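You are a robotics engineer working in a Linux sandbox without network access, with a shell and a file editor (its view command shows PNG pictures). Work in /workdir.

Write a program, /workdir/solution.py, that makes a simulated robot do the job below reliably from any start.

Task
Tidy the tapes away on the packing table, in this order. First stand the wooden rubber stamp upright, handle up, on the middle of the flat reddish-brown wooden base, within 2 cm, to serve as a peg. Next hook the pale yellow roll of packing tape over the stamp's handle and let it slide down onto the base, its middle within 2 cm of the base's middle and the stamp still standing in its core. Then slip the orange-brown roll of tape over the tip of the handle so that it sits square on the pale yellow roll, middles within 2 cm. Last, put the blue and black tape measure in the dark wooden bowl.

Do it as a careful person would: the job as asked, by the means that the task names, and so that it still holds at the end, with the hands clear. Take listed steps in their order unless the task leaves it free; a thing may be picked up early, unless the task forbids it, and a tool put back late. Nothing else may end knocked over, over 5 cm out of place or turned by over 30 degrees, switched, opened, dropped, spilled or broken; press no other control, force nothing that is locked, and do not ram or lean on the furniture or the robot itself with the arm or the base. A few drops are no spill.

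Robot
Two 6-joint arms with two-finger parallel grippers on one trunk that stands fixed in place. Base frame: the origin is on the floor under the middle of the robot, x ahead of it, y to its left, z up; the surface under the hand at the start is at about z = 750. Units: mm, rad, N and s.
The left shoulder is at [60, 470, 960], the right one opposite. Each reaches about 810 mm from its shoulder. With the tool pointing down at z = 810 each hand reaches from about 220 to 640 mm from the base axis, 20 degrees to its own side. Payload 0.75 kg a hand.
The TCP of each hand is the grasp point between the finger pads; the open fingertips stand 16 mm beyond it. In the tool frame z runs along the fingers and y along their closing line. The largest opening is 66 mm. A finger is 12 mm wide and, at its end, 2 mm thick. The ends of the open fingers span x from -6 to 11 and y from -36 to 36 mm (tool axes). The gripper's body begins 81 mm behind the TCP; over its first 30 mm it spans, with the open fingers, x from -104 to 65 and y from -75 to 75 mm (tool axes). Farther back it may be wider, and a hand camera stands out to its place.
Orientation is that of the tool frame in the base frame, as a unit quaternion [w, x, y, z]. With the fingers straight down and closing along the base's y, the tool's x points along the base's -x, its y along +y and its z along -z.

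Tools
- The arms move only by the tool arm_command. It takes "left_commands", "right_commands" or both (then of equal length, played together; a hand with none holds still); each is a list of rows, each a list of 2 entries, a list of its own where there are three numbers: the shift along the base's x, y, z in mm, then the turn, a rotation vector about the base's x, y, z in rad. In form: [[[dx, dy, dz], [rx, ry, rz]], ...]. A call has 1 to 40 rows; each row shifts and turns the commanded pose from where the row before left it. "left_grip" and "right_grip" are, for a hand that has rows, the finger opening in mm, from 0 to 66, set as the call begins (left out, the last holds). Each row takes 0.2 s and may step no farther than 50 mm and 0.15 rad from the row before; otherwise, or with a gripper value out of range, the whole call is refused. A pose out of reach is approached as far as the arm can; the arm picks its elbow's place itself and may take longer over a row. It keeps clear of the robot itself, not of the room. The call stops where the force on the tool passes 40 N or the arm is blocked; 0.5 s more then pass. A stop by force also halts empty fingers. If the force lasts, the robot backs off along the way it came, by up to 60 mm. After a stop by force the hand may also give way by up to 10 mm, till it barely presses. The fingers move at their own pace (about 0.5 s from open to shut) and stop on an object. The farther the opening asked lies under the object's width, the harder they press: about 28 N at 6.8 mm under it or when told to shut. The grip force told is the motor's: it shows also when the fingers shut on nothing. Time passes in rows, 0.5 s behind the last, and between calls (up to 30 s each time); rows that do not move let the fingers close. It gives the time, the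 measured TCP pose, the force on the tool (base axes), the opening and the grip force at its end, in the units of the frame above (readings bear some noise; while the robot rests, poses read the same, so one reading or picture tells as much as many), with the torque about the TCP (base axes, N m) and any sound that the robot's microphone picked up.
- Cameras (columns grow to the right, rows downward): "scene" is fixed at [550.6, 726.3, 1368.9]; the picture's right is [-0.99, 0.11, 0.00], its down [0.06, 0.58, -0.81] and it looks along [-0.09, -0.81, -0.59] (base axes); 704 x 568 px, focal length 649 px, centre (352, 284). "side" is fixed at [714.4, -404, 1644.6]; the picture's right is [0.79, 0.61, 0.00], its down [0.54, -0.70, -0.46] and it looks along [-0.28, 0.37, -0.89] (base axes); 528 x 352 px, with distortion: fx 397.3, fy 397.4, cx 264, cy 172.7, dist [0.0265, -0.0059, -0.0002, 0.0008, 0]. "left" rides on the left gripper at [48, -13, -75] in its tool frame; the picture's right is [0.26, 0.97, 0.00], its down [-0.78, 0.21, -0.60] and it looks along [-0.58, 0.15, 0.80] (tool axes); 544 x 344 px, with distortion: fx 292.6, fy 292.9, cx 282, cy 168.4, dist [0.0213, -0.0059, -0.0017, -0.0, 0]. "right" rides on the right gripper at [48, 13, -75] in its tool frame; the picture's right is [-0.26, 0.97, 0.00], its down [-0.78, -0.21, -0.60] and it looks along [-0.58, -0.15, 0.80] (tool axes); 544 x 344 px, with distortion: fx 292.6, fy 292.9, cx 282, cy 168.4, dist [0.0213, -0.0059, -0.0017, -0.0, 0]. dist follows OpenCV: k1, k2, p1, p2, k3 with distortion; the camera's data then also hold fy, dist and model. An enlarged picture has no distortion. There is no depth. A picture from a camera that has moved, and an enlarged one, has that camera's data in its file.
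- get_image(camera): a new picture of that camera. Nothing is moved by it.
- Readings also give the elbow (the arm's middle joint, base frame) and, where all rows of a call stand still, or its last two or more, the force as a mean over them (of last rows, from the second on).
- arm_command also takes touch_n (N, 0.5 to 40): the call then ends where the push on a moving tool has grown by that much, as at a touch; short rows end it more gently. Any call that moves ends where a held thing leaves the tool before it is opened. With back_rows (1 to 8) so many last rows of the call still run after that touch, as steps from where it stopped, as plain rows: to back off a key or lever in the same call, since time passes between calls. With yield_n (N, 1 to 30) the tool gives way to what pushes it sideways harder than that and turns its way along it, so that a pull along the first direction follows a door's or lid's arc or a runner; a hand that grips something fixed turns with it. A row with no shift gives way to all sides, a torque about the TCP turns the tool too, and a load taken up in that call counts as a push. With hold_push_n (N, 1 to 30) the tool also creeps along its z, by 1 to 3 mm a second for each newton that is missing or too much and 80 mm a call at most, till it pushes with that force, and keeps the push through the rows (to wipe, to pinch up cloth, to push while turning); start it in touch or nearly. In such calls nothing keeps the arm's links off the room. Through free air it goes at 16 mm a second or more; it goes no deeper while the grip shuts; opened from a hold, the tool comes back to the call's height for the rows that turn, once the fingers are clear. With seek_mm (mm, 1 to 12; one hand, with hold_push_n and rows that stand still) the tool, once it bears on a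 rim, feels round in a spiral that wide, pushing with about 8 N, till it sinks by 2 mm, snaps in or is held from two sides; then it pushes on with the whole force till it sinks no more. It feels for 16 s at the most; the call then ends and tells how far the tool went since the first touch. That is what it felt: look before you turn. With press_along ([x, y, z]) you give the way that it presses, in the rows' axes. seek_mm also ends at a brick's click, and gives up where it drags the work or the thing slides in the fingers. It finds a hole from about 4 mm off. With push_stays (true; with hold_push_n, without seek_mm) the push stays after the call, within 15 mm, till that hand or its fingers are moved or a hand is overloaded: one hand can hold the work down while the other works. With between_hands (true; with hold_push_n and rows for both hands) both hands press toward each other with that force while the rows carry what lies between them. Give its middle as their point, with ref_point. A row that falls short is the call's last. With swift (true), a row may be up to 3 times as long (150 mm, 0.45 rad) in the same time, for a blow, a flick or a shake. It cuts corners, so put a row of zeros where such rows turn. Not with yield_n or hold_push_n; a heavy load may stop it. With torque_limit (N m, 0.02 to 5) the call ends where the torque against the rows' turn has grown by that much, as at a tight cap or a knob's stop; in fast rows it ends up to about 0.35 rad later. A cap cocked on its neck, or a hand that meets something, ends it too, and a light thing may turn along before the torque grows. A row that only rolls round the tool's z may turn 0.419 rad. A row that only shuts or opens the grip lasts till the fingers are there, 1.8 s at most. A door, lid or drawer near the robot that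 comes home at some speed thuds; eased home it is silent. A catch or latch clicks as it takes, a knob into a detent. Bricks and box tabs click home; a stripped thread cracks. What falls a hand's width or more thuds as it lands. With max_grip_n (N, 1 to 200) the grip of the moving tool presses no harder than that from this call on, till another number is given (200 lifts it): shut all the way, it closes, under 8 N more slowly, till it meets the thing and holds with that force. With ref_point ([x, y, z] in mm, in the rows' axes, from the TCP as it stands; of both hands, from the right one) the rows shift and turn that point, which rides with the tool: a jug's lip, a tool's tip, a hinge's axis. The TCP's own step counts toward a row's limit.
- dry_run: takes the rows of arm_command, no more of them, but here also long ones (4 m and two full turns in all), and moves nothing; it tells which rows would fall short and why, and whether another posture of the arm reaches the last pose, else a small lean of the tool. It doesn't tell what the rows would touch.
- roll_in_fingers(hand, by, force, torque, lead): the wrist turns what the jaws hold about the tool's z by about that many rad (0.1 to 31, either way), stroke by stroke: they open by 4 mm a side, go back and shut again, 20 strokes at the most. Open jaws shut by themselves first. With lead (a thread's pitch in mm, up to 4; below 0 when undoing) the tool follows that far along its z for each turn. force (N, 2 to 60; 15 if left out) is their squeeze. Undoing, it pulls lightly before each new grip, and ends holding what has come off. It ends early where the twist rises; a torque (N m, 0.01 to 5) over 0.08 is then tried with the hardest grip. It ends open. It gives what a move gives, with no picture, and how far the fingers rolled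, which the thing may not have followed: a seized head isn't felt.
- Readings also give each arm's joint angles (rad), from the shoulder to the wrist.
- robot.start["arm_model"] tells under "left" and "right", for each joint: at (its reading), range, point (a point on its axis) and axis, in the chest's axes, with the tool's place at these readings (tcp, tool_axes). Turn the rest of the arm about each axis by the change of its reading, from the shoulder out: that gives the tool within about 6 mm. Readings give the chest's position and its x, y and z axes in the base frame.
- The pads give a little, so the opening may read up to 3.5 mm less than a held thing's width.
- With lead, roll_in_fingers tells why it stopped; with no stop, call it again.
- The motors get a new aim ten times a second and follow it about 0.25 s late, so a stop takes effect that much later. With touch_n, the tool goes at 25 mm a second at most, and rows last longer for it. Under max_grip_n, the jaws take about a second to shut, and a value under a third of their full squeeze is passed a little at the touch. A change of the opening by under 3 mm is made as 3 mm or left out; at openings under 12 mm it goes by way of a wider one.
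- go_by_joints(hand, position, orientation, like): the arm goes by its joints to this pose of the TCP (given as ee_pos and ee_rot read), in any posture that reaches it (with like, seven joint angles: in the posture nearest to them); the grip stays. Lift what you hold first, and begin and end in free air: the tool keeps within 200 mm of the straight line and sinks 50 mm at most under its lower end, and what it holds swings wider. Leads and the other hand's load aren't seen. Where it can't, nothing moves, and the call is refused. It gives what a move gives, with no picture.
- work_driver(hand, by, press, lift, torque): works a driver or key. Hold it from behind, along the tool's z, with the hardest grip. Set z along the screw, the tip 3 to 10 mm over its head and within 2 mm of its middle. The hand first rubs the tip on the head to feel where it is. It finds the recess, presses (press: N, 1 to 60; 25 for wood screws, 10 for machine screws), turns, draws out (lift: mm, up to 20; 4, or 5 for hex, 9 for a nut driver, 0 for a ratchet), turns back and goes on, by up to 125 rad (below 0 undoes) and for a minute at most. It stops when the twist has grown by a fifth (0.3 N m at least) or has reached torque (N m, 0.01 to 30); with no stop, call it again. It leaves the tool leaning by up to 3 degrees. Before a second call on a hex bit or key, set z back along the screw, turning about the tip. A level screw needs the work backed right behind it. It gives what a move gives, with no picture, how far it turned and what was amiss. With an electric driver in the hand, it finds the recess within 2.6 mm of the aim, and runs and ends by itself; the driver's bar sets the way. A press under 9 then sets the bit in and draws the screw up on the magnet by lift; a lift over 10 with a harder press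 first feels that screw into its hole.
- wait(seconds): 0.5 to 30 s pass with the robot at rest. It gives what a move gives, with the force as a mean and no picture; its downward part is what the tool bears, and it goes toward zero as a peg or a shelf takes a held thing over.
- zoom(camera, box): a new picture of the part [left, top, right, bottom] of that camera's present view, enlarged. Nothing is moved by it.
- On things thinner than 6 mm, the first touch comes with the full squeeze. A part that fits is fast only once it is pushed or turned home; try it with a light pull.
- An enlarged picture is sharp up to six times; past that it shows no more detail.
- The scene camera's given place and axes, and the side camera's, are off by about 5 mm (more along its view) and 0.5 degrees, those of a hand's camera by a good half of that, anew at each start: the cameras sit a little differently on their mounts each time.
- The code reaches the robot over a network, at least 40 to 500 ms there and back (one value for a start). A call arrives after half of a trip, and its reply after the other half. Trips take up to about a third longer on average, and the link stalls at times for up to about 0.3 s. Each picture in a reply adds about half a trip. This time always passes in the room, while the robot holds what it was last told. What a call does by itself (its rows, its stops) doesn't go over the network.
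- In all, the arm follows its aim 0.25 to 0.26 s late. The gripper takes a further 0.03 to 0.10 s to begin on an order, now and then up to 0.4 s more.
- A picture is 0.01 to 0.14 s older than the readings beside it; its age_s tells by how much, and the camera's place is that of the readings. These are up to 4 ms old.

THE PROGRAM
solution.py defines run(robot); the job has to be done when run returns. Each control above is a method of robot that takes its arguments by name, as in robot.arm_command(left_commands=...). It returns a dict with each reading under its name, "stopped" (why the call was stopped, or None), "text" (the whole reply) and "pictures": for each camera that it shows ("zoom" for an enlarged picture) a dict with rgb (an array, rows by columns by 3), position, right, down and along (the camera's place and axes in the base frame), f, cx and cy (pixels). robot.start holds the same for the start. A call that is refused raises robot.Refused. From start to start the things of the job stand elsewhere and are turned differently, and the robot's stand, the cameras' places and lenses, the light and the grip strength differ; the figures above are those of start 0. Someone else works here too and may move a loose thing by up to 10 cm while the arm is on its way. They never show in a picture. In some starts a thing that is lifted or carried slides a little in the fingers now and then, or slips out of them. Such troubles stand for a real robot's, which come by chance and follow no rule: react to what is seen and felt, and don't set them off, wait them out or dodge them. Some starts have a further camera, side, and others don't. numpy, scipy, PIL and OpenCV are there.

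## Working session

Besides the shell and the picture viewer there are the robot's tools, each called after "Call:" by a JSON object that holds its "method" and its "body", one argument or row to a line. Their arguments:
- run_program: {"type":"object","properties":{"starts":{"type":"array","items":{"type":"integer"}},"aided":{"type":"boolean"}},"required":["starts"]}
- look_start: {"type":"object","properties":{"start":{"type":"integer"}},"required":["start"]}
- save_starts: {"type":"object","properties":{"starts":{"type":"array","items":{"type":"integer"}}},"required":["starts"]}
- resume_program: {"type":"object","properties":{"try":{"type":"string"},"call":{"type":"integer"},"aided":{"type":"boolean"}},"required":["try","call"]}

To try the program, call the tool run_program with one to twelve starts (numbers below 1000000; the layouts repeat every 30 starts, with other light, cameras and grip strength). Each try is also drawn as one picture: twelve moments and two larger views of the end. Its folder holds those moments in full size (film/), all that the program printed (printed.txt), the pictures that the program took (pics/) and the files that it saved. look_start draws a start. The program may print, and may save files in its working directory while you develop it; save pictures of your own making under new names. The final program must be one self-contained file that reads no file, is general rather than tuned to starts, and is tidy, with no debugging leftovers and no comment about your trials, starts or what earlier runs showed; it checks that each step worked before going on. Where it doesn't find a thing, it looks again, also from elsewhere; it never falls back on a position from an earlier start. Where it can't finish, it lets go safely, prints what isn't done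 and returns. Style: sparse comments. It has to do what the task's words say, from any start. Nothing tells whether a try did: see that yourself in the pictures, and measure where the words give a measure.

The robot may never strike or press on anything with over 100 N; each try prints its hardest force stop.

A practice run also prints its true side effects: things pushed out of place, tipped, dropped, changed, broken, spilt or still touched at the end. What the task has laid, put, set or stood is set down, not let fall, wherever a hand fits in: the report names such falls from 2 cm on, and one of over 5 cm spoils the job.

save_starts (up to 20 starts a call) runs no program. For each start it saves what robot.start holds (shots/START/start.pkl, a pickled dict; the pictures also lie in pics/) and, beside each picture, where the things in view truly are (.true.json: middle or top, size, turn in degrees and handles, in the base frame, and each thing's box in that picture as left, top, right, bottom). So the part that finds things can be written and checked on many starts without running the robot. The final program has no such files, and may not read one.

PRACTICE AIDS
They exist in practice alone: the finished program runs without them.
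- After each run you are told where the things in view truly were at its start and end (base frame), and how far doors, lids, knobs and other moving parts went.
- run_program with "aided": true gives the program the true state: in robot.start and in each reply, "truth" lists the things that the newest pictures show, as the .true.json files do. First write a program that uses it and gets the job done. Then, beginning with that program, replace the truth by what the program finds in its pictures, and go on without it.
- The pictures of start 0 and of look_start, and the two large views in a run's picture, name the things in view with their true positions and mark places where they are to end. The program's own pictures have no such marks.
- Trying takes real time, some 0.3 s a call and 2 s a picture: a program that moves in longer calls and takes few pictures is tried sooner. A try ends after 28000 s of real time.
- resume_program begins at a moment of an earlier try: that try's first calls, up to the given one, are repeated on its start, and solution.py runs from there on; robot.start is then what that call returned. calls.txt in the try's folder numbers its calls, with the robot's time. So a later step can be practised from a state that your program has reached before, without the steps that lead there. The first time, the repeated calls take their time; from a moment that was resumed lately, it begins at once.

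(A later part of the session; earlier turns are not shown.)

View /workdir/dev/a.png

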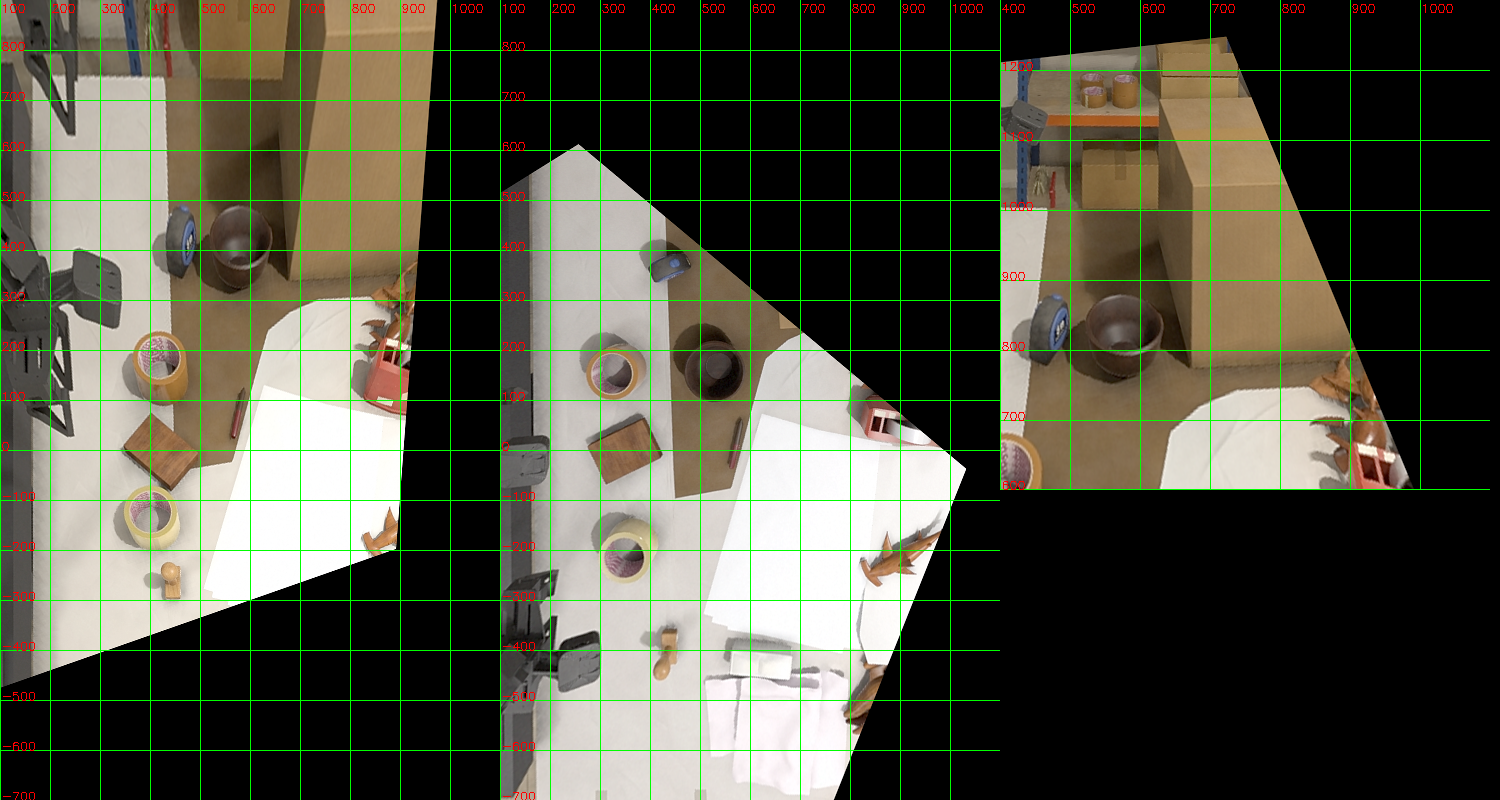

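```bash
cd /workdir; ls; ls src dev runs; cat src/a_head.py src/b_models.py
```

```text
all.txt
dev
pics
runs
shots
solution.py
src
start0
dev:
V.py
__pycache__
a.png
b.png
calib.py
calib2.py
common.py
lib0.py
m0.png
m1.png
m2.png
m3.png
sets.pkl
t1.py
t2.pkl
t2.py
t3.py
t4.py
t5.py
t6.py

runs:
003_start0
004_start12
005_start11
006_start28
006_start35
006_start4
007_start17
007_start2
007_start24
007_start30
008_start17
008_start2

src:
a_head.py
b_models.py
c_vision.py
"""Stand the stamp on the base, stack both tape rolls over it, put the tape measure in the bowl.

Things are found by fitting their outlines to the pictures. The fixed cameras give rough places;
the hand cameras measure target and load relative to the fingers, and so the hand's true tilt too.
"""
import cv2
import numpy as np
from scipy.spatial import ConvexHull
from scipy.spatial.transform import Rotation

TABLE = 750.0
X, Y, Z = np.eye(3)


# ---------------------------------------------------------------- geometry

def unit(v):
    return v / np.maximum(np.linalg.norm(v, axis=-1, keepdims=True), 1e-9)


def turn(rotvec):
    return Rotation.from_rotvec(rotvec).as_matrix()


def rotvec(R):
    return Rotation.from_matrix(R).as_rotvec()


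def angle(a, b):
    return np.arctan2(np.linalg.norm(np.cross(a, b)), a @ b)


def swing(a, b):
    """The shortest turn that takes direction a to direction b."""
    return turn(unit(np.cross(a, b)) * angle(a, b))


def flat(v):
    return v * (X + Y)


def apart(a, b):
    return np.linalg.norm(flat(a - b), axis=-1)


def bearing(v):
    return np.arctan2(v[1], v[0])


class Pose:
    def __init__(self, p=(0, 0, 0), R=np.eye(3)):
        self.p, self.R = np.array(p, float), np.array(R, float)

    def __call__(self, points):
        return np.asarray(points) @ self.R.T + self.p

    def __matmul__(self, other):
        return Pose(self(other.p), self.R @ other.R)

    def inv(self):
        return Pose(-self.p @ self.R, self.R.T)

    def shifted(self, by):
        return Pose(self.p + by, self.R)

    def turned(self, R, about):
        return Pose(about + R @ (self.p - about), R @ self.R)

    @property
    def up(self):
        return self.R[:, 2]


# ---------------------------------------------------------------- shapes of the things

def ring(r, z, n=48):
    a = np.arange(n) * 2 * np.pi / n
    return np.c_[r * np.cos(a), r * np.sin(a), np.full(n, z)]


def lathe(profile, n=48):
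    return np.vstack([ring(r, z, n) for r, z in profile])


def rectangle(x, y, z):
    return np.array([[x, y, z], [-x, y, z], [-x, -y, z], [x, -y, z]], float)


def disc(r, y, z, n=32):
    return ring(r, y, n)[:, [0, 2, 1]] + z * Z


def along_loop(corners, step):
    """Evenly spaced points of a closed polygon, and its direction at each."""
    sides = np.roll(corners, -1, 0) - corners
    lengths = np.linalg.norm(sides, axis=1)
    ends = np.cumsum(lengths)
    s = np.arange(step / 2, ends[-1], step)
    i = np.searchsorted(ends, s)
    ways = unit(sides[i])
    return corners[i] + ways * (s - ends[i] + lengths[i])[:, None], ways


class Solid:
    """The convex hull of some corners, rounded off by a radius, less a convex hollow."""

    def __init__(self, corners, rounding=0.0, hollow=None):
        self.corners, self.rounding = np.array(corners, float), rounding
        self.planes = np.unique(ConvexHull(self.corners).equations.round(3), axis=0)
        self.hollow = None if hollow is None else Solid(hollow)

    def crossing(self, points, eye, grown):
        """Where the sight lines from the points enter and leave the hull, in mm."""
        rate = unit(eye - points) @ self.planes[:, :3].T
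        rate[np.abs(rate) < 1e-6] = 1e-6
        at = (grown - points @ self.planes[:, :3].T - self.planes[:, 3]) / rate
        return np.where(rate < 0, at, 0).max(1).clip(0), np.where(rate > 0, at, 1e6).min(1)

    def hides(self, points, eye, margin):
        near, far = self.crossing(points, eye, 0.6 * self.rounding + margin)
        hidden = np.minimum(far, np.linalg.norm(eye - points, axis=1)) > near
        if self.hollow:
            enter, leave = self.hollow.crossing(points, eye, -margin)
            hidden &= (enter > near) | (leave < far)
        return hidden

    def silhouette(self, eye, step):
        middle = self.corners.mean(0)
        rays = (self.corners - eye) @ swing(Z, unit(middle - eye))
        image = rays[:, :2] / rays[:, 2:].clip(1)
        hull = cv2.convexHull(np.float32(1000 * image), returnPoints=False)[:, 0]
        points, ways = along_loop(self.corners[hull], step)
        out = unit(np.cross(ways, points - eye))
        out *= np.sign(np.sum(out * (points - middle), 1))[:, None]
        return points + self.rounding * out, ways


class Shape:
    """Solids, lines that show on them, and spots of known colour. The origin is mid-foot."""

    def __init__(self, name, solids, lines, spots, radius, height, yaw_period, step=4.0):
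        self.name, self.solids, self.spots, self.step = name, solids, spots, step
        self.radius, self.height, self.yaw_period = radius, height, yaw_period
        self.lines = [along_loop(line, step) for line in lines]
        self.middle = height / 2 * Z

    def hides(self, pose, points, eye, margin):
        back = pose.inv()
        points, eye = back(points), back(eye)
        return np.any([s.hides(points, eye, margin) for s in self.solids], axis=0)

    def edges(self, pose, eye):
        local_eye = pose.inv()(eye)
        parts = [s.silhouette(local_eye, self.step) for s in self.solids] + self.lines
        points = pose(np.vstack([p for p, _ in parts]))
        ways = np.vstack([w for _, w in parts]) @ pose.R.T
        seen = ~self.hides(pose, points, eye, -0.3)
        return points[seen], ways[seen]


def roll_shape(name, colour):
    body = Solid(lathe([(49.4, 0), (49.4, 47.7)]), hollow=lathe([(38.3, -5), (38.3, 53)]))
    lines = [ring(49.3, 47.7), ring(40, 47.7), ring(38.3, 47.7), ring(38.3, 0)]
    spots = {colour: np.vstack([ring(44.5, 48, 24), ring(49.4, 30, 12)]), 'print': ring(38, 34, 16)}
    return Shape(name, [body], lines, spots, 50, 48, 0, step=5.0)


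def stamp_shape():
    head = [(7.2, 36), (12.3, 50), (15.4, 58.5), (15.8, 63), (14.8, 68), (11.5, 72.5), (6.2, 76), (0.5, 78)]
    solids = [Solid(np.vstack([rectangle(28.4, 12.4, 5.9), rectangle(28.4, 12.4, 14.7)]), rounding=2.5),
              Solid(lathe([(8.9, 18), (7.2, 36)], 16)), Solid(lathe(head, 32))]
    spots = {'beech': np.vstack([ring(14.5, 69, 8), ring(8, 75, 6), ring(13, 52, 6),
                                 rectangle(25, 8, 17.5), rectangle(17, 8, 17.5)])}
    return Shape('stamp', solids, [], spots, 34, 78, np.pi, step=3.0)


def base_shape():
    body = Solid(np.vstack([rectangle(41, 58.5, 1.5), rectangle(41, 58.5, 18.2)]), rounding=1.5)
    grid = np.array([[x, y, 20] for x in np.linspace(-35, 35, 5) for y in np.linspace(-52, 52, 6)])
    return Shape('base', [body], [rectangle(42.1, 59.6, 19.3)], {'teak': grid}, 73, 20, np.pi, step=5.0)


def measure_shape():
    arch = [(32.5 * np.cos(a) - 0.7, 33 + 32.3 * np.sin(a)) for a in np.radians(np.arange(0, 181, 15))]
    outline = arch + [(-33.5, 3), (34, 3)]
    body = Solid([[x, y, z] for x, z in outline for y in (-13.5, 13.5)], rounding=2.0)
    faces = [disc(27.5, y, 33.8) - 1.4 * X for y in (-16.3, 16.3)]
    blue = [disc(23, y, 33.8, 12)[[0, 1, 2, 4, 5, 6, 7, 8, 10, 11]] for y in (-17.5, 17.5)]
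    button = np.array([[x, y, z] for x, z in ((19, 64), (25, 59)) for y in (-3, 3)])
    black = disc(34.5, 0, 33, 16)[[0, 1, 3, 4, 5, 6, 7, 8]]
    spots = {'blue': np.vstack(blue + [button]), 'black': np.vstack([black + 9 * Y, black - 9 * Y])}
    return Shape('tape measure', [body], faces, spots, 39, 67, 2 * np.pi)


def bowl_shape():
    body = Solid(lathe([(29, 0), (43.5, 13), (52, 29), (55.5, 43), (57.5, 55)]),
                 hollow=lathe([(26, 6), (39, 15), (47, 29), (51, 43), (53.5, 57), (54, 62)]))
    spots = {'dark wood': np.vstack([ring(55.5, 56.5, 16), ring(50, 43, 16), ring(43, 24, 12)])}
    return Shape('bowl', [body], [ring(57.4, 55.3), ring(24.2, 7.2)], spots, 58, 57, 0, step=5.0)


def finger_shape(side):
    sections = [(16, -6, 6, 2), (-40, -28, 28, 26), (-75, -26, 26, 30)]
    corners = [[x, side * y, z] for z, x0, x1, thick in sections for x in (x0, x1) for y in (0, thick)]
    return Shape('finger', [Solid(corners)], [], {}, 0, 0, 0)


STAMP, BASE, MEASURE, BOWL = stamp_shape(), base_shape(), measure_shape(), bowl_shape()
YELLOW, BROWN = roll_shape('yellow roll', 'yellow'), roll_shape('brown roll', 'orange')
THINGS = [YELLOW, BROWN, BASE, STAMP, BOWL, MEASURE]
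FINGERS = {side: finger_shape(side) for side in (-1, 1)}
```

```bash
cd /workdir; cat src/c_vision.py; cat dev/V.py dev/common.py dev/lib0.py
```

```text
# ---------------------------------------------------------------- seeing

# Mean and spread of log(R/G), log(G/B) and log(brightness), all relative to the white paper.
COLOURS = {
    'yellow': ((0.08, 0.55, -0.25), (0.06, 0.22, 0.4)),
    'orange': ((0.45, 0.7, -0.5), (0.12, 0.3, 0.4)),
    'print': ((0.3, -0.12, -0.7), (0.15, 0.12, 0.5)),
    'beech': ((0.38, 0.55, -0.35), (0.08, 0.15, 0.4)),
    'teak': ((0.5, 0.45, -0.8), (0.1, 0.15, 0.4)),
    'blue': ((-0.35, -0.5, -0.8), (0.2, 0.2, 0.6)),
    'black': ((0.0, 0.0, -1.4), (0.08, 0.1, 0.5)),
    'dark wood': ((0.25, 0.08, -1.6), (0.15, 0.12, 0.5)),
}
OPPONENT = np.float32([[0.33, 0.33, 0.33], [1.5, -1.5, 0], [0, 1.2, -1.2]])


def blur(image, sigma):
    return cv2.GaussianBlur(image, (0, 0), sigma)


def read_at(image, uv):
    uv = np.float32(uv)
    values = cv2.remap(image, uv.reshape(-1, uv.shape[-2], 2), None, cv2.INTER_LINEAR,
                       borderMode=cv2.BORDER_REPLICATE)
    return values.reshape(uv.shape[:-1] + image.shape[2:])


def paper_white(rgb):
    pixels = rgb[::3, ::3].reshape(-1, 3) + 1
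    low = pixels.min(1)
    pale = pixels[(low > 0.72 * pixels.max(1)) & (low >= np.percentile(low, 50))]
    if len(pale) < 50:
        return np.full(3, np.percentile(pixels, 99), np.float32)
    pale = pale[pale.min(1) > 0.6 * np.percentile(pale.min(1), 90)]
    unclipped = pale[pale.max(1) < 250]
    return np.median(unclipped if len(unclipped) >= 50 else pale, axis=0)


class View:
    """A picture with its camera. `blockers` are (shape, pose, margin) that may hide things."""

    def __init__(self, picture, correction=Pose(), blockers=()):
        rgb = picture['rgb']
        self.f = np.array([picture['f'], picture.get('fy', picture['f'])])
        self.centre = np.array([picture['cx'], picture['cy']]) - 0.5
        if 'dist' in picture:
            K = np.array([[self.f[0], 0, self.centre[0]], [0, self.f[1], self.centre[1]], [0, 0, 1]])
            maps = cv2.initUndistortRectifyMap(K, np.array(picture['dist'], float), None, K,
                                               rgb.shape[1::-1], cv2.CV_32FC1)
            rgb = cv2.remap(rgb, *maps, cv2.INTER_LINEAR, borderMode=cv2.BORDER_REPLICATE)
        axes = Rotation.from_matrix(np.c_[picture['right'], picture['down'], picture['along']]).as_matrix()
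        self.camera = correction @ Pose(picture['position'], axes)
        self.eye = self.camera.p
        self.size = np.array(rgb.shape[1::-1])
        self.rgb = np.float32(rgb) / paper_white(np.float32(rgb))
        self.blockers = list(blockers)
        self.cache = {}

    def cached(self, key, make):
        if key not in self.cache:
            self.cache[key] = make()
        return self.cache[key]

    def project(self, points):
        local = (points - self.eye) @ self.camera.R
        return self.centre + self.f * local[..., :2] / local[..., 2:].clip(1)

    def holds(self, uv, border=3):
        return np.all((uv >= border) & (uv <= self.size - 1 - border), axis=-1)

    def shows(self, points):
        seen = self.holds(self.project(points))
        for shape, pose, margin in self.blockers:
            seen &= ~shape.hides(pose, points, self.eye, margin)
        return seen

    def scale(self, point):
        """Pixels to the millimetre."""
        return self.f[0] / max((point - self.eye) @ self.camera.R[:, 2], 40)

    def normals(self, points, ways):
        return unit(self.project(points + 0.1 * ways) - self.project(points))[:, ::-1] * [1, -1]

    def likeness(self, colour):
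        def logs():
            rgb = np.log(blur(self.rgb, 1.0) + 0.02)
            return np.dstack([rgb[..., 0] - rgb[..., 1], rgb[..., 1] - rgb[..., 2], rgb.mean(2)])

        def make():
            mean, spread = np.float32(COLOURS[colour])
            return 1 / (1 + (np.sum(((self.cached('logs', logs) - mean) / spread) ** 2, 2) / 8) ** 2)
        return self.cached(colour, make)

    def gradient(self, sigma):
        """Colour gradient relative to the brightness, as (rows, columns, 3) along x and along y."""
        def make():
            image = blur(self.rgb, sigma) @ OPPONENT.T
            level = blur(image[..., 0], 2 * sigma)[..., None] + 0.12
            return [cv2.Sobel(image, -1, *d) * np.float32(np.hypot(sigma, 0.8) / 8) / level for d in ((1, 0), (0, 1))]
        return self.cached(('gradient', sigma), make)

    def edge_field(self, reach):
        """Edge directions as doubled-angle vectors, spread over `reach` pixels."""
        def make():
            sigma = 0.8 if reach < 4 else 1.6
            gx, gy = self.gradient(sigma)
            xx, yy, xy = (gx * gx).sum(2), (gy * gy).sum(2), (gx * gy).sum(2)
            field = np.dstack([xx - yy, 2 * xy]) / (xx + yy + 0.05 ** 2)[..., None]
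            field = blur(field, reach) * np.float32(np.hypot(1, reach / sigma / 2))
            return field / np.maximum(np.linalg.norm(field, axis=2, keepdims=True), 1)
        return self.cached(('field', reach), make)

    def nearest_edges(self, uv, normals, reach):
        """For each point, the offset along its normal to the likeliest edge, and that edge's clarity."""
        sigma = 0.8 if reach < 8 else 1.6
        steps = np.linspace(-reach - 1, reach + 1, int(min(4 * reach, 40)) + 5)
        at = uv[:, None] + steps[:, None] * normals[:, None]
        gx, gy = (read_at(g, at) for g in self.gradient(sigma))
        nx, ny = normals.T[:, :, None, None]
        across = np.linalg.norm(gx * nx + gy * ny, axis=2)
        aside = np.linalg.norm(gx * ny - gy * nx, axis=2)
        before, here, after = across[:, :-2], across[:, 1:-1], across[:, 2:]
        clarity = here ** 2 / (here ** 2 + 4 * aside[:, 1:-1] ** 2 + 0.025 ** 2) * (here >= before) * (here > after)
        best = np.argmax(clarity * here ** 0.3 * np.exp(-(steps[1:-1] / reach) ** 2), axis=1)
        pick = np.arange(len(uv)), best
        peak = 0.5 * (after - before)[pick] / np.maximum((2 * here - before - after)[pick], 1e-6)
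        return steps[best + 1] + peak.clip(-0.5, 0.5) * (steps[1] - steps[0]), clarity[pick]

    def spots(self, shape, pose):
        spots = {}
        for colour, points in shape.spots.items():
            points = pose(points)
            spots[colour] = points[~shape.hides(pose, points, self.eye, -1.0)]
        return spots


class Sighting:
    """A fitted pose, with the shares of the outline and of the colours that the picture bears out."""

    def __init__(self, view, shape, pose):
        self.pose, self.outline, self.colour = pose, 0.0, 0.0
        points, ways = shape.edges(pose, view.eye)
        seen = view.shows(points)
        self.in_view = seen.mean() if len(seen) else 0.0
        if seen.sum() >= 12:
            slack = max(1.2, 0.7 * view.scale(pose(shape.middle)))
            offsets, clarity = view.nearest_edges(view.project(points[seen]),
                                                  view.normals(points[seen], ways[seen]), 1.5 * slack)
            self.outline = np.mean(np.minimum(1.3 * clarity, 1) / (1 + (offsets / slack) ** 4))
            likeness = []
            for colour, spots in view.spots(shape, pose).items():
                spots = spots[view.shows(spots)]
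                if len(spots):
                    likeness.extend(read_at(view.likeness(colour), view.project(spots)))
            self.colour = np.mean(likeness) if len(likeness) >= 3 else 0.0
        self.score = self.outline * np.sqrt(self.colour) * min(1, self.in_view / 0.5) ** 0.5


def fit(view, shape, start, loose, reaches=(5, 4, 3, 2, 1.3, 1, 1)):
    """Pull the shape's edges onto the picture's. `loose` is how far, in mm along and rad about
    the base axes, the pose may be expected to lie from `start`."""
    pose, stiffness = start, np.diag(1 / np.square(loose))
    for reach in reaches:
        middle = pose(shape.middle)
        points, ways = shape.edges(pose, view.eye)
        seen = view.shows(points)
        if seen.sum() < 12:
            break
        points, normals = points[seen], view.normals(points[seen], ways[seen])
        uv, reach = view.project(points), max(1.5, reach * view.scale(middle))
        offsets, clarity = view.nearest_edges(uv, normals, reach)
        pull = np.stack([np.sum((view.project(points + 0.1 * a) - uv) * normals, 1) * 10 for a in (X, Y, Z)], 1)
        J = np.c_[pull, np.cross(points - middle, pull)]
        strayed = np.r_[middle - start(shape.middle), rotvec(pose.R @ start.R.T)]
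        noise, step = max(0.5, reach / 5), np.zeros(6)
        for width in (3, 2, 1.5, 1.5):
            weight = clarity / (1 + ((offsets - J @ step) / (width * noise)) ** 2) ** 2
            weight *= min(1, 40 / len(points)) / noise ** 2
            step = np.linalg.solve(J.T * weight @ J + stiffness, J.T @ (weight * offsets) - stiffness @ strayed)
        pose = pose.turned(turn(step[3:]), middle).shifted(step[:3])
    return Sighting(view, shape, pose)


def upright(shape, z=TABLE):
    yaws = np.arange(0, shape.yaw_period - 0.01, np.radians(15)) if shape.yaw_period else [0]
    return [Pose(z * Z, turn(yaw * Z)) for yaw in yaws]


def search(view, shape, stances, low, high, loose, keep=6):
    """The best sighting of the shape in one of these stances, its middle between two corners."""
    grid = np.stack(np.meshgrid(*(np.arange(a, b + 1, 5.0) for a, b in zip(low[:2], high[:2])), [0.0]), -1)
    height = stances[0](shape.middle)[2] * Z
    tiles = [grid[i:i + 20, j:j + 20].reshape(-1, 3)
             for i in range(0, grid.shape[0], 20) for j in range(0, grid.shape[1], 20)]
    guesses = []
    for tile in tiles:
        tile = tile[view.holds(view.project(tile + height), -10)]
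        if len(tile) == 0:
            continue
        here = tile.mean(0)
        field = view.edge_field(float(np.clip(2 ** round(np.log2(2.5 * view.scale(here + height))), 1, 8)))
        for stance in stances:
            pose = stance.shifted(here - flat(stance(shape.middle)))
            shifts = (tile - here)[:, None]
            spots = view.spots(shape, pose)
            colour = sum(read_at(view.likeness(c), view.project(p + shifts)).sum(1)
                         for c, p in spots.items() if len(p)) / sum(map(len, spots.values()))
            if colour.max() < 0.15:
                break
            shifts, colour = shifts[colour > 0.7 * colour.max()], colour[colour > 0.7 * colour.max()]
            points, ways = shape.edges(pose, view.eye)
            nx, ny = view.normals(points, ways).T
            uv = view.project(points + shifts)
            match = np.sum(read_at(field, uv) * np.c_[nx * nx - ny * ny, 2 * nx * ny], 2)
            score = np.mean(match * view.holds(uv), 1) * np.sqrt(colour)
            guesses.append((score.max(), pose.shifted(shifts[score.argmax(), 0])))
    chosen = []
    for _, pose in sorted(guesses, key=lambda g: -g[0]):
        if len(chosen) < keep and sum(apart(pose.p, c.p) < 20 for c in chosen) < 3:
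            chosen.append(pose)
    return max((fit(view, shape, pose, loose) for pose in chosen), key=lambda s: s.score, default=None)

import glob
from common import *
for f in sorted(glob.glob('/workdir/src/[a-c]_*.py')): exec(open(f).read())
np.set_printoptions(precision=1,suppress=True,linewidth=200)
NAMES={'rubber stamp':STAMP,'packing tape roll':YELLOW,'brown parcel tape roll':BROWN,'tape measure':MEASURE,'dark wooden bowl':BOWL,'sanded display base':BASE}
def tpose(t):
    c=np.array(t['centre'],float); c[2]=t['foot_top_z'][0]
    return Pose(c,turn(Z*np.radians(t['yaw'])))
def quat(q): return Rotation.from_quat([q[1],q[2],q[3],q[0]]).as_matrix()
def fingers(read,side,m=3):
    T=Pose(read[side+'_ee_pos'],quat(read[side+'_ee_rot'])); w=read[side+'_grip_width']
    return [(FINGERS[s],T@Pose(s*w/2*Y),m) for s in (-1,1)],T
def draw(v,items,scale=1,gain=1.3,crop=None):
    im=(np.clip(v.rgb*0.75,0,1)**(1/gain)*255).astype(np.uint8)
    im=cv2.resize(im,None,fx=scale,fy=scale,interpolation=cv2.INTER_CUBIC)
    for sh,pose,col in items:
        P,W=sh.edges(pose,v.eye); s=v.shows(P) if sh.name!='finger' else np.ones(len(P),bool)
        for q in (v.project(P[s])+.5)*scale-.5:
            if abs(q).max()<5000: cv2.circle(im,(int(round(q[0]*8)),int(round(q[1]*8))),8,col,-1,cv2.LINE_AA,3)
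    return im
import pickle, json, numpy as np, cv2, os, glob
def load(s):
    d=pickle.load(open(f'/workdir/shots/{s}/start.pkl','rb'))
    T={}
    for f in glob.glob(f'/workdir/shots/{s}/pics/*.true.json'):
        for t in json.load(open(f))['things']:
            T.setdefault(t['name'],t)
    return d,T
def montage(ims,cols,path,scale=1):
    h=max(i.shape[0] for i in ims); w=max(i.shape[1] for i in ims)
    rows=(len(ims)+cols-1)//cols
    M=np.zeros((rows*h,cols*w,3),np.uint8)
    for k,i in enumerate(ims):
        M[k//cols*h:k//cols*h+i.shape[0],k%cols*w:k%cols*w+i.shape[1]]=i
    if scale!=1: M=cv2.resize(M,None,fx=scale,fy=scale,interpolation=cv2.INTER_AREA if scale<1 else cv2.INTER_CUBIC)
    cv2.imwrite(path,M[...,::-1])
def proj(p,X):
    d=np.array(X,float)-p['position']; z=d@p['along']
    return np.stack([p['cx']+p['f']*(d@p['right'])/z-.5, p['cy']+p['f']*(d@p['down'])/z-.5],-1)
def rectify(p,o,ex,ey,xr,yr,s=5,gain=1):
    xs=np.arange(xr[0],xr[1],1/s); ys=np.arange(yr[1],yr[0],-1/s)
    X=np.array(o)+xs[None,:,None]*np.array(ex)+ys[:,None,None]*np.array(ey)
    uv=proj(p,X).astype(np.float32)
    im=cv2.remap(p['rgb'],uv[...,0],uv[...,1],cv2.INTER_CUBIC)
    im=(255*(im/255.)**(1/gain)).astype(np.uint8)
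    o=im.copy()
    for x in range(int(np.ceil(xr[0]/10))*10,xr[1],10):
        u=int((x-xr[0])*s); cv2.line(o,(u,0),(u,9999),(0,255,0),1); cv2.putText(im,str(x),(u+1,12),0,.4,(255,0,0),1)
    for y in range(int(np.ceil(yr[0]/10))*10,yr[1],10):
        v=int((yr[1]-y)*s); cv2.line(o,(0,v),(9999,v),(0,255,0),1); cv2.putText(im,str(y),(1,v),0,.4,(255,0,0),1)
    return cv2.addWeighted(im,.75,o,.25,0)
def logof(path): return pickle.load(open(path,'rb'))
import numpy as np, pickle
from scipy.spatial.transform import Rotation as Rot
np.set_printoptions(precision=1,suppress=True,linewidth=200)
SH={'left':np.array([60,470,960.]),'right':np.array([60,-470,960.])}
def quat(q): return Rot.from_quat([q[1],q[2],q[3],q[0]]).as_matrix()
def tool(az,lean):
    R0=np.diag([-1.,1,-1])
    return Rot.from_euler('z',az).as_matrix()@Rot.from_euler('y',-lean).as_matrix()@R0
class Arm:
    def __init__(s,robot,side,log):
        s.r=robot; s.side=side; s.log=log; s.read(robot.start); s.cp=s.p.copy(); s.cR=s.R.copy()
    def read(s,r):
        s.last=r; s.p=np.array(r[s.side+'_ee_pos']); s.R=quat(r[s.side+'_ee_rot']); s.F=np.array(r[s.side+'_force']); s.w=r[s.side+'_grip_width']
    def rows(s,rows,tag='',**k):
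        r=s.r.arm_command(**{s.side+'_commands':[[list(map(float,a)),list(map(float,b))] for a,b in rows]},**k)
        for a,b in rows:
            s.cp=s.cp+a; s.cR=Rot.from_rotvec(b).as_matrix()@s.cR
        s.read(r)
        print(tag,'t',r['t'],'p',s.p,'p-cmd',s.p-s.cp,'rot',np.degrees(Rot.from_matrix(s.R@s.cR.T).as_rotvec()),'F',s.F,'w',s.w,r[s.side+'_gripper_force'],r['stopped'] or '')
        return r
    def go(s,p,R=None,step=30,grip=None,tag='',rel=False,**k):
        if R is None: R=s.cR if not rel else s.R
        d=np.array(p)-(s.p if rel else s.cp); w=Rot.from_matrix(R@(s.R if rel else s.cR).T).as_rotvec()
        n=int(max(1,np.ceil(np.linalg.norm(d)/step),np.ceil(np.linalg.norm(w)/0.12)))
        if grip is not None: k[s.side+'_grip']=grip
        return s.rows([(d/n,w/n)]*n,tag,**k)
    def settle(s,p,R,n=3,tag=''):
        for i in range(n):
            if np.linalg.norm(s.p-p)<1: break
            s.go(p,R,rel=True,tag=tag+' fix')
    def pic(s,tag,cam=None):
        r=s.r.get_image(camera=cam or s.side)
        s.log.append(dict(tag=tag,side=s.side,pic=r['pictures'][cam or s.side],truth=r.get('truth'),read={k:v for k,v in s.last.items() if k not in('pictures','arm_model')}))
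        return r
def proj(p,X):
    d=np.array(X,float)-p['position']
    z=d@p['along']
    return np.array([p['cx']+p['f']*(d@p['right'])/z, p['cy']+p['f']*(d@p['down'])/z]), z
def zoom(robot,cam,X,half,log,tag):
    sc=robot.start['pictures'][cam]; H,W=sc['rgb'].shape[:2]
    uv,z=proj(sc,X); h=half*sc['f']/z
    r=robot.zoom(camera=cam,box=[max(0,int(uv[0]-h)),max(0,int(uv[1]-h)),min(W,int(uv[0]+h)),min(H,int(uv[1]+h))])
    log.append(dict(tag=tag,pic=r['pictures']['zoom'],truth=r.get('truth')))
    return r
def truth(r): return {t['name']:t for t in r['truth']}
```

View /workdir/start0/pics/000_scene.png

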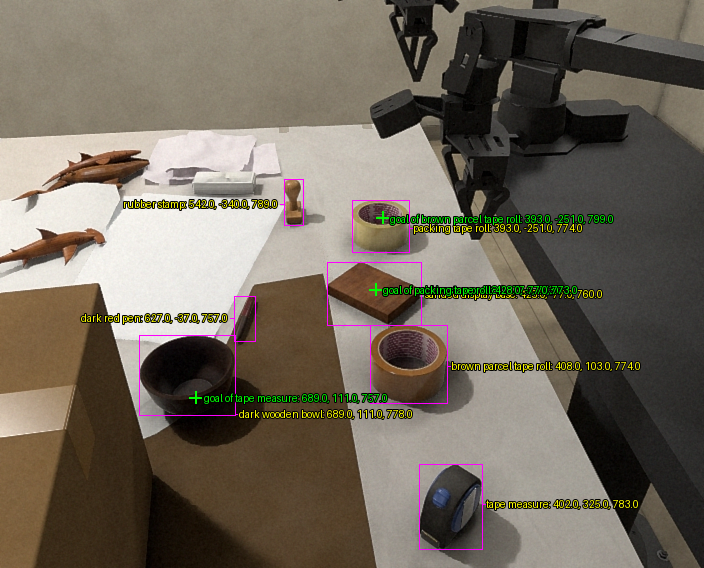

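```bash
cd /workdir; cat dev/t5.py; cat dev/t6.py; cat dev/t3.py; cat dev/t2.py; cat solution.py; ls runs/008_start17 runs/006_start4
```

```text
from V import *
from scipy.spatial import cKDTree
vs=[];M={'left':[],'right':[]}
for s in range(40):
    d,T=load(s)
    for side in M:
        bl,Tt=fingers(d,side); v=View(d['pictures'][side]); vs.append((v,Tt,d[side+'_grip_width'],side))
        m=Tt.inv()@v.camera; M[side].append(np.r_[m.p,np.degrees(rotvec(m.R)),v.f[0],v.size,d[side+'_grip_width']])
for k in M: print(k,np.mean(M[k],0),np.std(M[k],0))
def mk(q,w):
    secs=[(q[7],q[0],q[1],0,q[2]),(-25,q[3],q[4],q[5],q[6])]
    sol=[Solid([[x,sg*(y+w/2),z] for z,x0,x1,y0,y1 in secs for x in (x0,x1) for y in (y0,y1)]) for sg in (-1,1)]
    return Shape('finger',sol,[],{},0,0,0,step=1.5)
class S2:
    def __init__(s,sh): s.sh=sh; s.middle=np.zeros(3); s.spots={}
    def edges(s,pose,eye):
        P,W=s.sh.edges(pose,eye); k=pose.inv()(P)[:,2]>-24.5
        return P[k],W[k]
    def hides(s,*a): return s.sh.hides(*a)
q0=np.array([-.3,9.9,2.2,-15.9,18.2,4.5,20.1,15]); q=q0.copy(); poses=[t for _,t,_,_ in vs]
for it,reach in enumerate((2,2,2,2,2,2,1.5,1.5,1,1,1,1)):
    A=[];B=[];W=[];E=[]
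    sh=S2(mk(q,66)); alts=[S2(mk(q+.2*e,66)) for e in np.eye(len(q))]
    for i,(v,Tt,w,side) in enumerate(vs):
        g=max((fit(v,sh,p0,[3,3,3,1e-4,1e-4,1e-4],reaches=(3,2,1,1)) for p0 in ([Tt.shifted(v.camera.R@[a,b,0]) for a in (-2,2) for b in (-4,0,4)] if it==0 else [poses[i]])),key=lambda g:g.outline); pose=g.pose; poses[i]=pose; E.append(np.r_[Tt.inv()(pose.p),g.outline])
    E=np.array(E); mean=np.median(E[:,:3],0); mean[1]=0
    for i,(v,Tt,w,side) in enumerate(vs):
        pose=poses[i]@Pose(-mean*[1,0,1]*0.5)
        P,Wy=sh.edges(pose,v.eye); s=v.shows(P); P=P[s]; n=v.normals(P,Wy[s]); uv=v.project(P); k=v.scale(pose.p)
        off,cl=v.nearest_edges(uv,n,reach*k); D=[]
        for a in alts:
            P2,W2=a.edges(pose,v.eye); d,j=cKDTree(np.c_[P2,3*W2]).query(np.c_[P,3*Wy[s]]); n2=v.normals(P2,W2)[j]
            dd=np.sum((v.project(P2[j])-uv)*n2,1)*np.sign(np.sum(n2*n,1))/k/0.2; D.append(np.where(abs(dd)<2.5,dd,0))
        A.append(np.array(D).T);B.append(off/k);W.append(cl/(1+(off/k/(reach/2))**2)**2)
    A=np.vstack(A);B=np.concatenate(B);W=np.concatenate(W)
    q=q+np.linalg.solve(A.T*W@A+3*np.eye(len(q)),A.T@(W*B)-1*(q-q0))
print(q.round(2).tolist(),np.sqrt(np.sum(W*B*B)/W.sum()).round(2))
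for k in (0,1): print(E[k::2].mean(0),E[k::2].std(0),abs(E[k::2]).max(0),np.sort(E[k::2,3])[:5].round(2).tolist())
montage([draw(vs[i][0],[(mk(q,66),poses[i],(255,0,0))],gain=1.6) for i in (0,1,10,11,70,71)],3,'a.png')
from V import *
def chain(m,q):
    T=Pose(); pts=[];ax=[]
    for p,a,at,qq in zip(m['point'],m['axis'],m['at'],q):
        p=np.array(p)+[0,0,960];a=np.array(a)
        if not a.any(): continue
        pts.append(T(p)); ax.append(T.R@a); T=T@Pose().turned(turn(a*(qq-at)),p)
    return np.array(pts),np.array(ax),T(np.array(m['tcp'])+[0,0,960])
for s in (2,17):
    rec,model=logof('../runs/008_start%d/log.pkl'%s)
    for side in ('left','right'):
        for big in (0,1):
            E=[];D=[];TQ=[];fk=[]
            for r in rec:
                if r['s']!=side or (r['lean']>0)!=big: continue
                pts,ax,tcp=chain(model[side],r['q']); J=np.vstack([np.cross(ax,r['p']-pts).T,ax.T]); fk.append(tcp-r['p'])
                E.append(np.linalg.solve(J,np.r_[r['cp']-r['p'],rotvec(r['cR']@r['R'].T)]))
                D.append(np.linalg.solve(J,np.r_[r['p']-r['p0'],rotvec(r['R']@r['R0'].T)]))
                TQ.append(J.T@(r['w']*[1e-3,1e-3,1e-3,1,1,1]))
            E=np.array(E)*1e3;D=np.array(D)*1e3;TQ=np.array(TQ)
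            print(s,side,big,'fk',abs(np.array(fk)).max().round(1),' | '.join('%.0f±%.0f %.0f±%.0f'%(E[D[:,j]>5,j].mean(),E[D[:,j]>5,j].std(),E[D[:,j]<-5,j].mean(),E[D[:,j]<-5,j].std()) for j in range(6)))
            if s==2 and side=='left':
                print(np.c_[D[:8,:3],E[:8,:3],TQ[:8,:3]])
from V import *
ims=[]; cols={}
for s in (4,28,35):
    o=logof('../runs/006_start%d/log.pkl'%s); _,T=load(s)
    for r in o:
        if r['tag'] in NAMES and 'side' in r:
            sh=NAMES[r['tag']]; bl,Tt=fingers(r['read'],r['side']); v=View(r['pic'],blockers=bl); tp=tpose(T[r['tag']])
            g=search(v,sh,upright(sh),tp.p-60,tp.p+60,[50,50,15,.07,.07,.3])
            g=fit(v,sh,g.pose,[50,50,15,.07,.07,.3])
            C=swing(g.pose.up,Z)
            if sh.yaw_period:
                dy=(bearing((C@g.pose.R@tp.R.T)[:,0])+np.pi/2)%np.pi-np.pi/2
            else: dy=0
            rel=C@(g.pose(sh.middle)-Tt.p); true_tcp=tp(sh.middle)-rel
            Rz=turn(-bearing(Tt.R[:,1])*Z+np.pi/2*Z)
            print(s,r['side'][0],'%-13s'%sh.name,'tilt(rad,tan)',np.degrees(Rz@rotvec(C))[:2],'yaw %.1f'%-np.degrees(dy),'tcp err',Rz@(true_tcp-Tt.p),'%.2f %.2f %.2f'%(g.outline,g.colour,g.in_view))
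            for c,p in v.spots(sh,g.pose).items():
                p=p[v.shows(p)]
                if len(p): cols.setdefault(c,[]).append(read_at(v.cache['logs'],v.project(p)))
            if s==35: ims.append(draw(v,[(sh,g.pose,(0,255,0))]+[(a,b,(255,0,0)) for a,b,_ in bl]))
for c in cols: print(c,[[round(float(q),2) for q in row] for row in np.percentile(np.vstack(cols[c]),[5,25,50,75,95],axis=0).T])
montage(ims[1::2],3,'a.png',1)
from V import *
import time,sys
from multiprocessing import Pool
def one(s):
    d,T=load(s); out=[]
    if 'dark wooden bowl' not in T: T['dark wooden bowl']=dict(centre=T['wood bowl']['top'],foot_top_z=[750],yaw=0) if 'wood bowl' in T else None
    for cam in ('scene','side'):
        if cam not in d['pictures']: continue
        v=View(d['pictures'][cam])
        for n,sh in NAMES.items():
            if not T.get(n): continue
            tp=tpose(T[n]); t0=time.time()
            g=search(v,sh,upright(sh),[200,-620],[780,620],[50,50,1,.005,.005,.3])
            e=apart(g.pose.p,tp.p) if g else 999
            ye=np.degrees(bearing((g.pose.R@tp.R.T)[:,0])) if g else 0
            cols={}
            if e<25:
                v.likeness('blue')
                for c,p in v.spots(sh,g.pose).items():
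                    if len(p): cols[c]=read_at(v.cache['logs'],v.project(p))
            out.append(dict(s=s,cam=cam,n=sh.name,e=e,ye=ye,sc=(g.score,g.outline,g.colour) if g else (0,0,0),t=time.time()-t0,cols=cols,inview=v.holds(v.project(tp(sh.middle)),10)))
    return out
if __name__=='__main__':
    S=sorted(int(x) for x in os.listdir('../shots'))
    R=sum(Pool(2).map(one,S),[])
    pickle.dump(R,open('t2.pkl','wb'))
    for cam in ('scene','side'):
      for sh in THINGS:
        r=[x for x in R if x['n']==sh.name and x['cam']==cam]; ok=[x for x in r if x['e']<25]
        print(cam,sh.name,len(ok),'/',len(r),'err max %.0f'%max(x['e'] for x in ok),'score min %.2f med %.2f'%(min(x['sc'][0] for x in ok),np.median([x['sc'][0] for x in ok])),'t %.1f'%np.mean([x['t'] for x in r]),'bad',[(x['s'],int(x['inview']),round(float(x['sc'][0]),2)) for x in r if x['e']>=25], 'yaw',[(x['s'],int(x['ye'])) for x in ok if sh.yaw_period and abs((x['ye']+90)%180-90)>10])
    for c in COLOURS:
        a=np.vstack([x['cols'][c] for x in R if c in x['cols']])
        print(c,np.round(np.percentile(a,[5,25,50,75,95],axis=0).T,2).round(2).tolist().__repr__()[:0],[[round(float(q),2) for q in row] for row in np.percentile(a,[5,25,50,75,95],axis=0).T])
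import sys,io,contextlib; sys.path.insert(0,'/workdir/dev')
from lib0 import *
def run(robot):
    rec=[]; rng=np.random.default_rng(1)
    with contextlib.redirect_stdout(io.StringIO()):
        arms={s:Arm(robot,s,[]) for s in SH}
        for s,a in arms.items(): a.go([300,470*(1 if s=='left' else -1),1050],tool(0,0))
        for s,a in arms.items():
            sg=1 if s=='left' else -1
            for c,lean in (([340,330*sg,920],0),([430,20*sg,920],.35)):
                c=np.array(c,float); d=c-SH[s]; R=tool(np.arctan2(d[1],d[0]),lean)
                a.go(c,R)
                for i in range(16):
                    p0,R0=a.p,a.R
                    r=a.go(c+rng.uniform(-20,20,3),Rot.from_rotvec(rng.uniform(-.06,.06,3)).as_matrix()@R,step=15)
                    rec.append(dict(s=s,cp=a.cp,cR=a.cR,p0=p0,R0=R0,p=a.p,R=a.R,q=r[s+'_joint angles'],w=np.r_[r[s+'_force'],r[s+'_ft_torque']],lean=lean))
            a.go([300,470*sg,1050],tool(0,0))
    pickle.dump((rec,robot.start['arm_model']),open('log.pkl','wb'))
runs/006_start4:
calls.txt
film
film.png
log.pkl
pics
printed.txt
solution.py

runs/008_start17:
calls.txt
film
film.png
log.pkl
pics
printed.txt
solution.py
```

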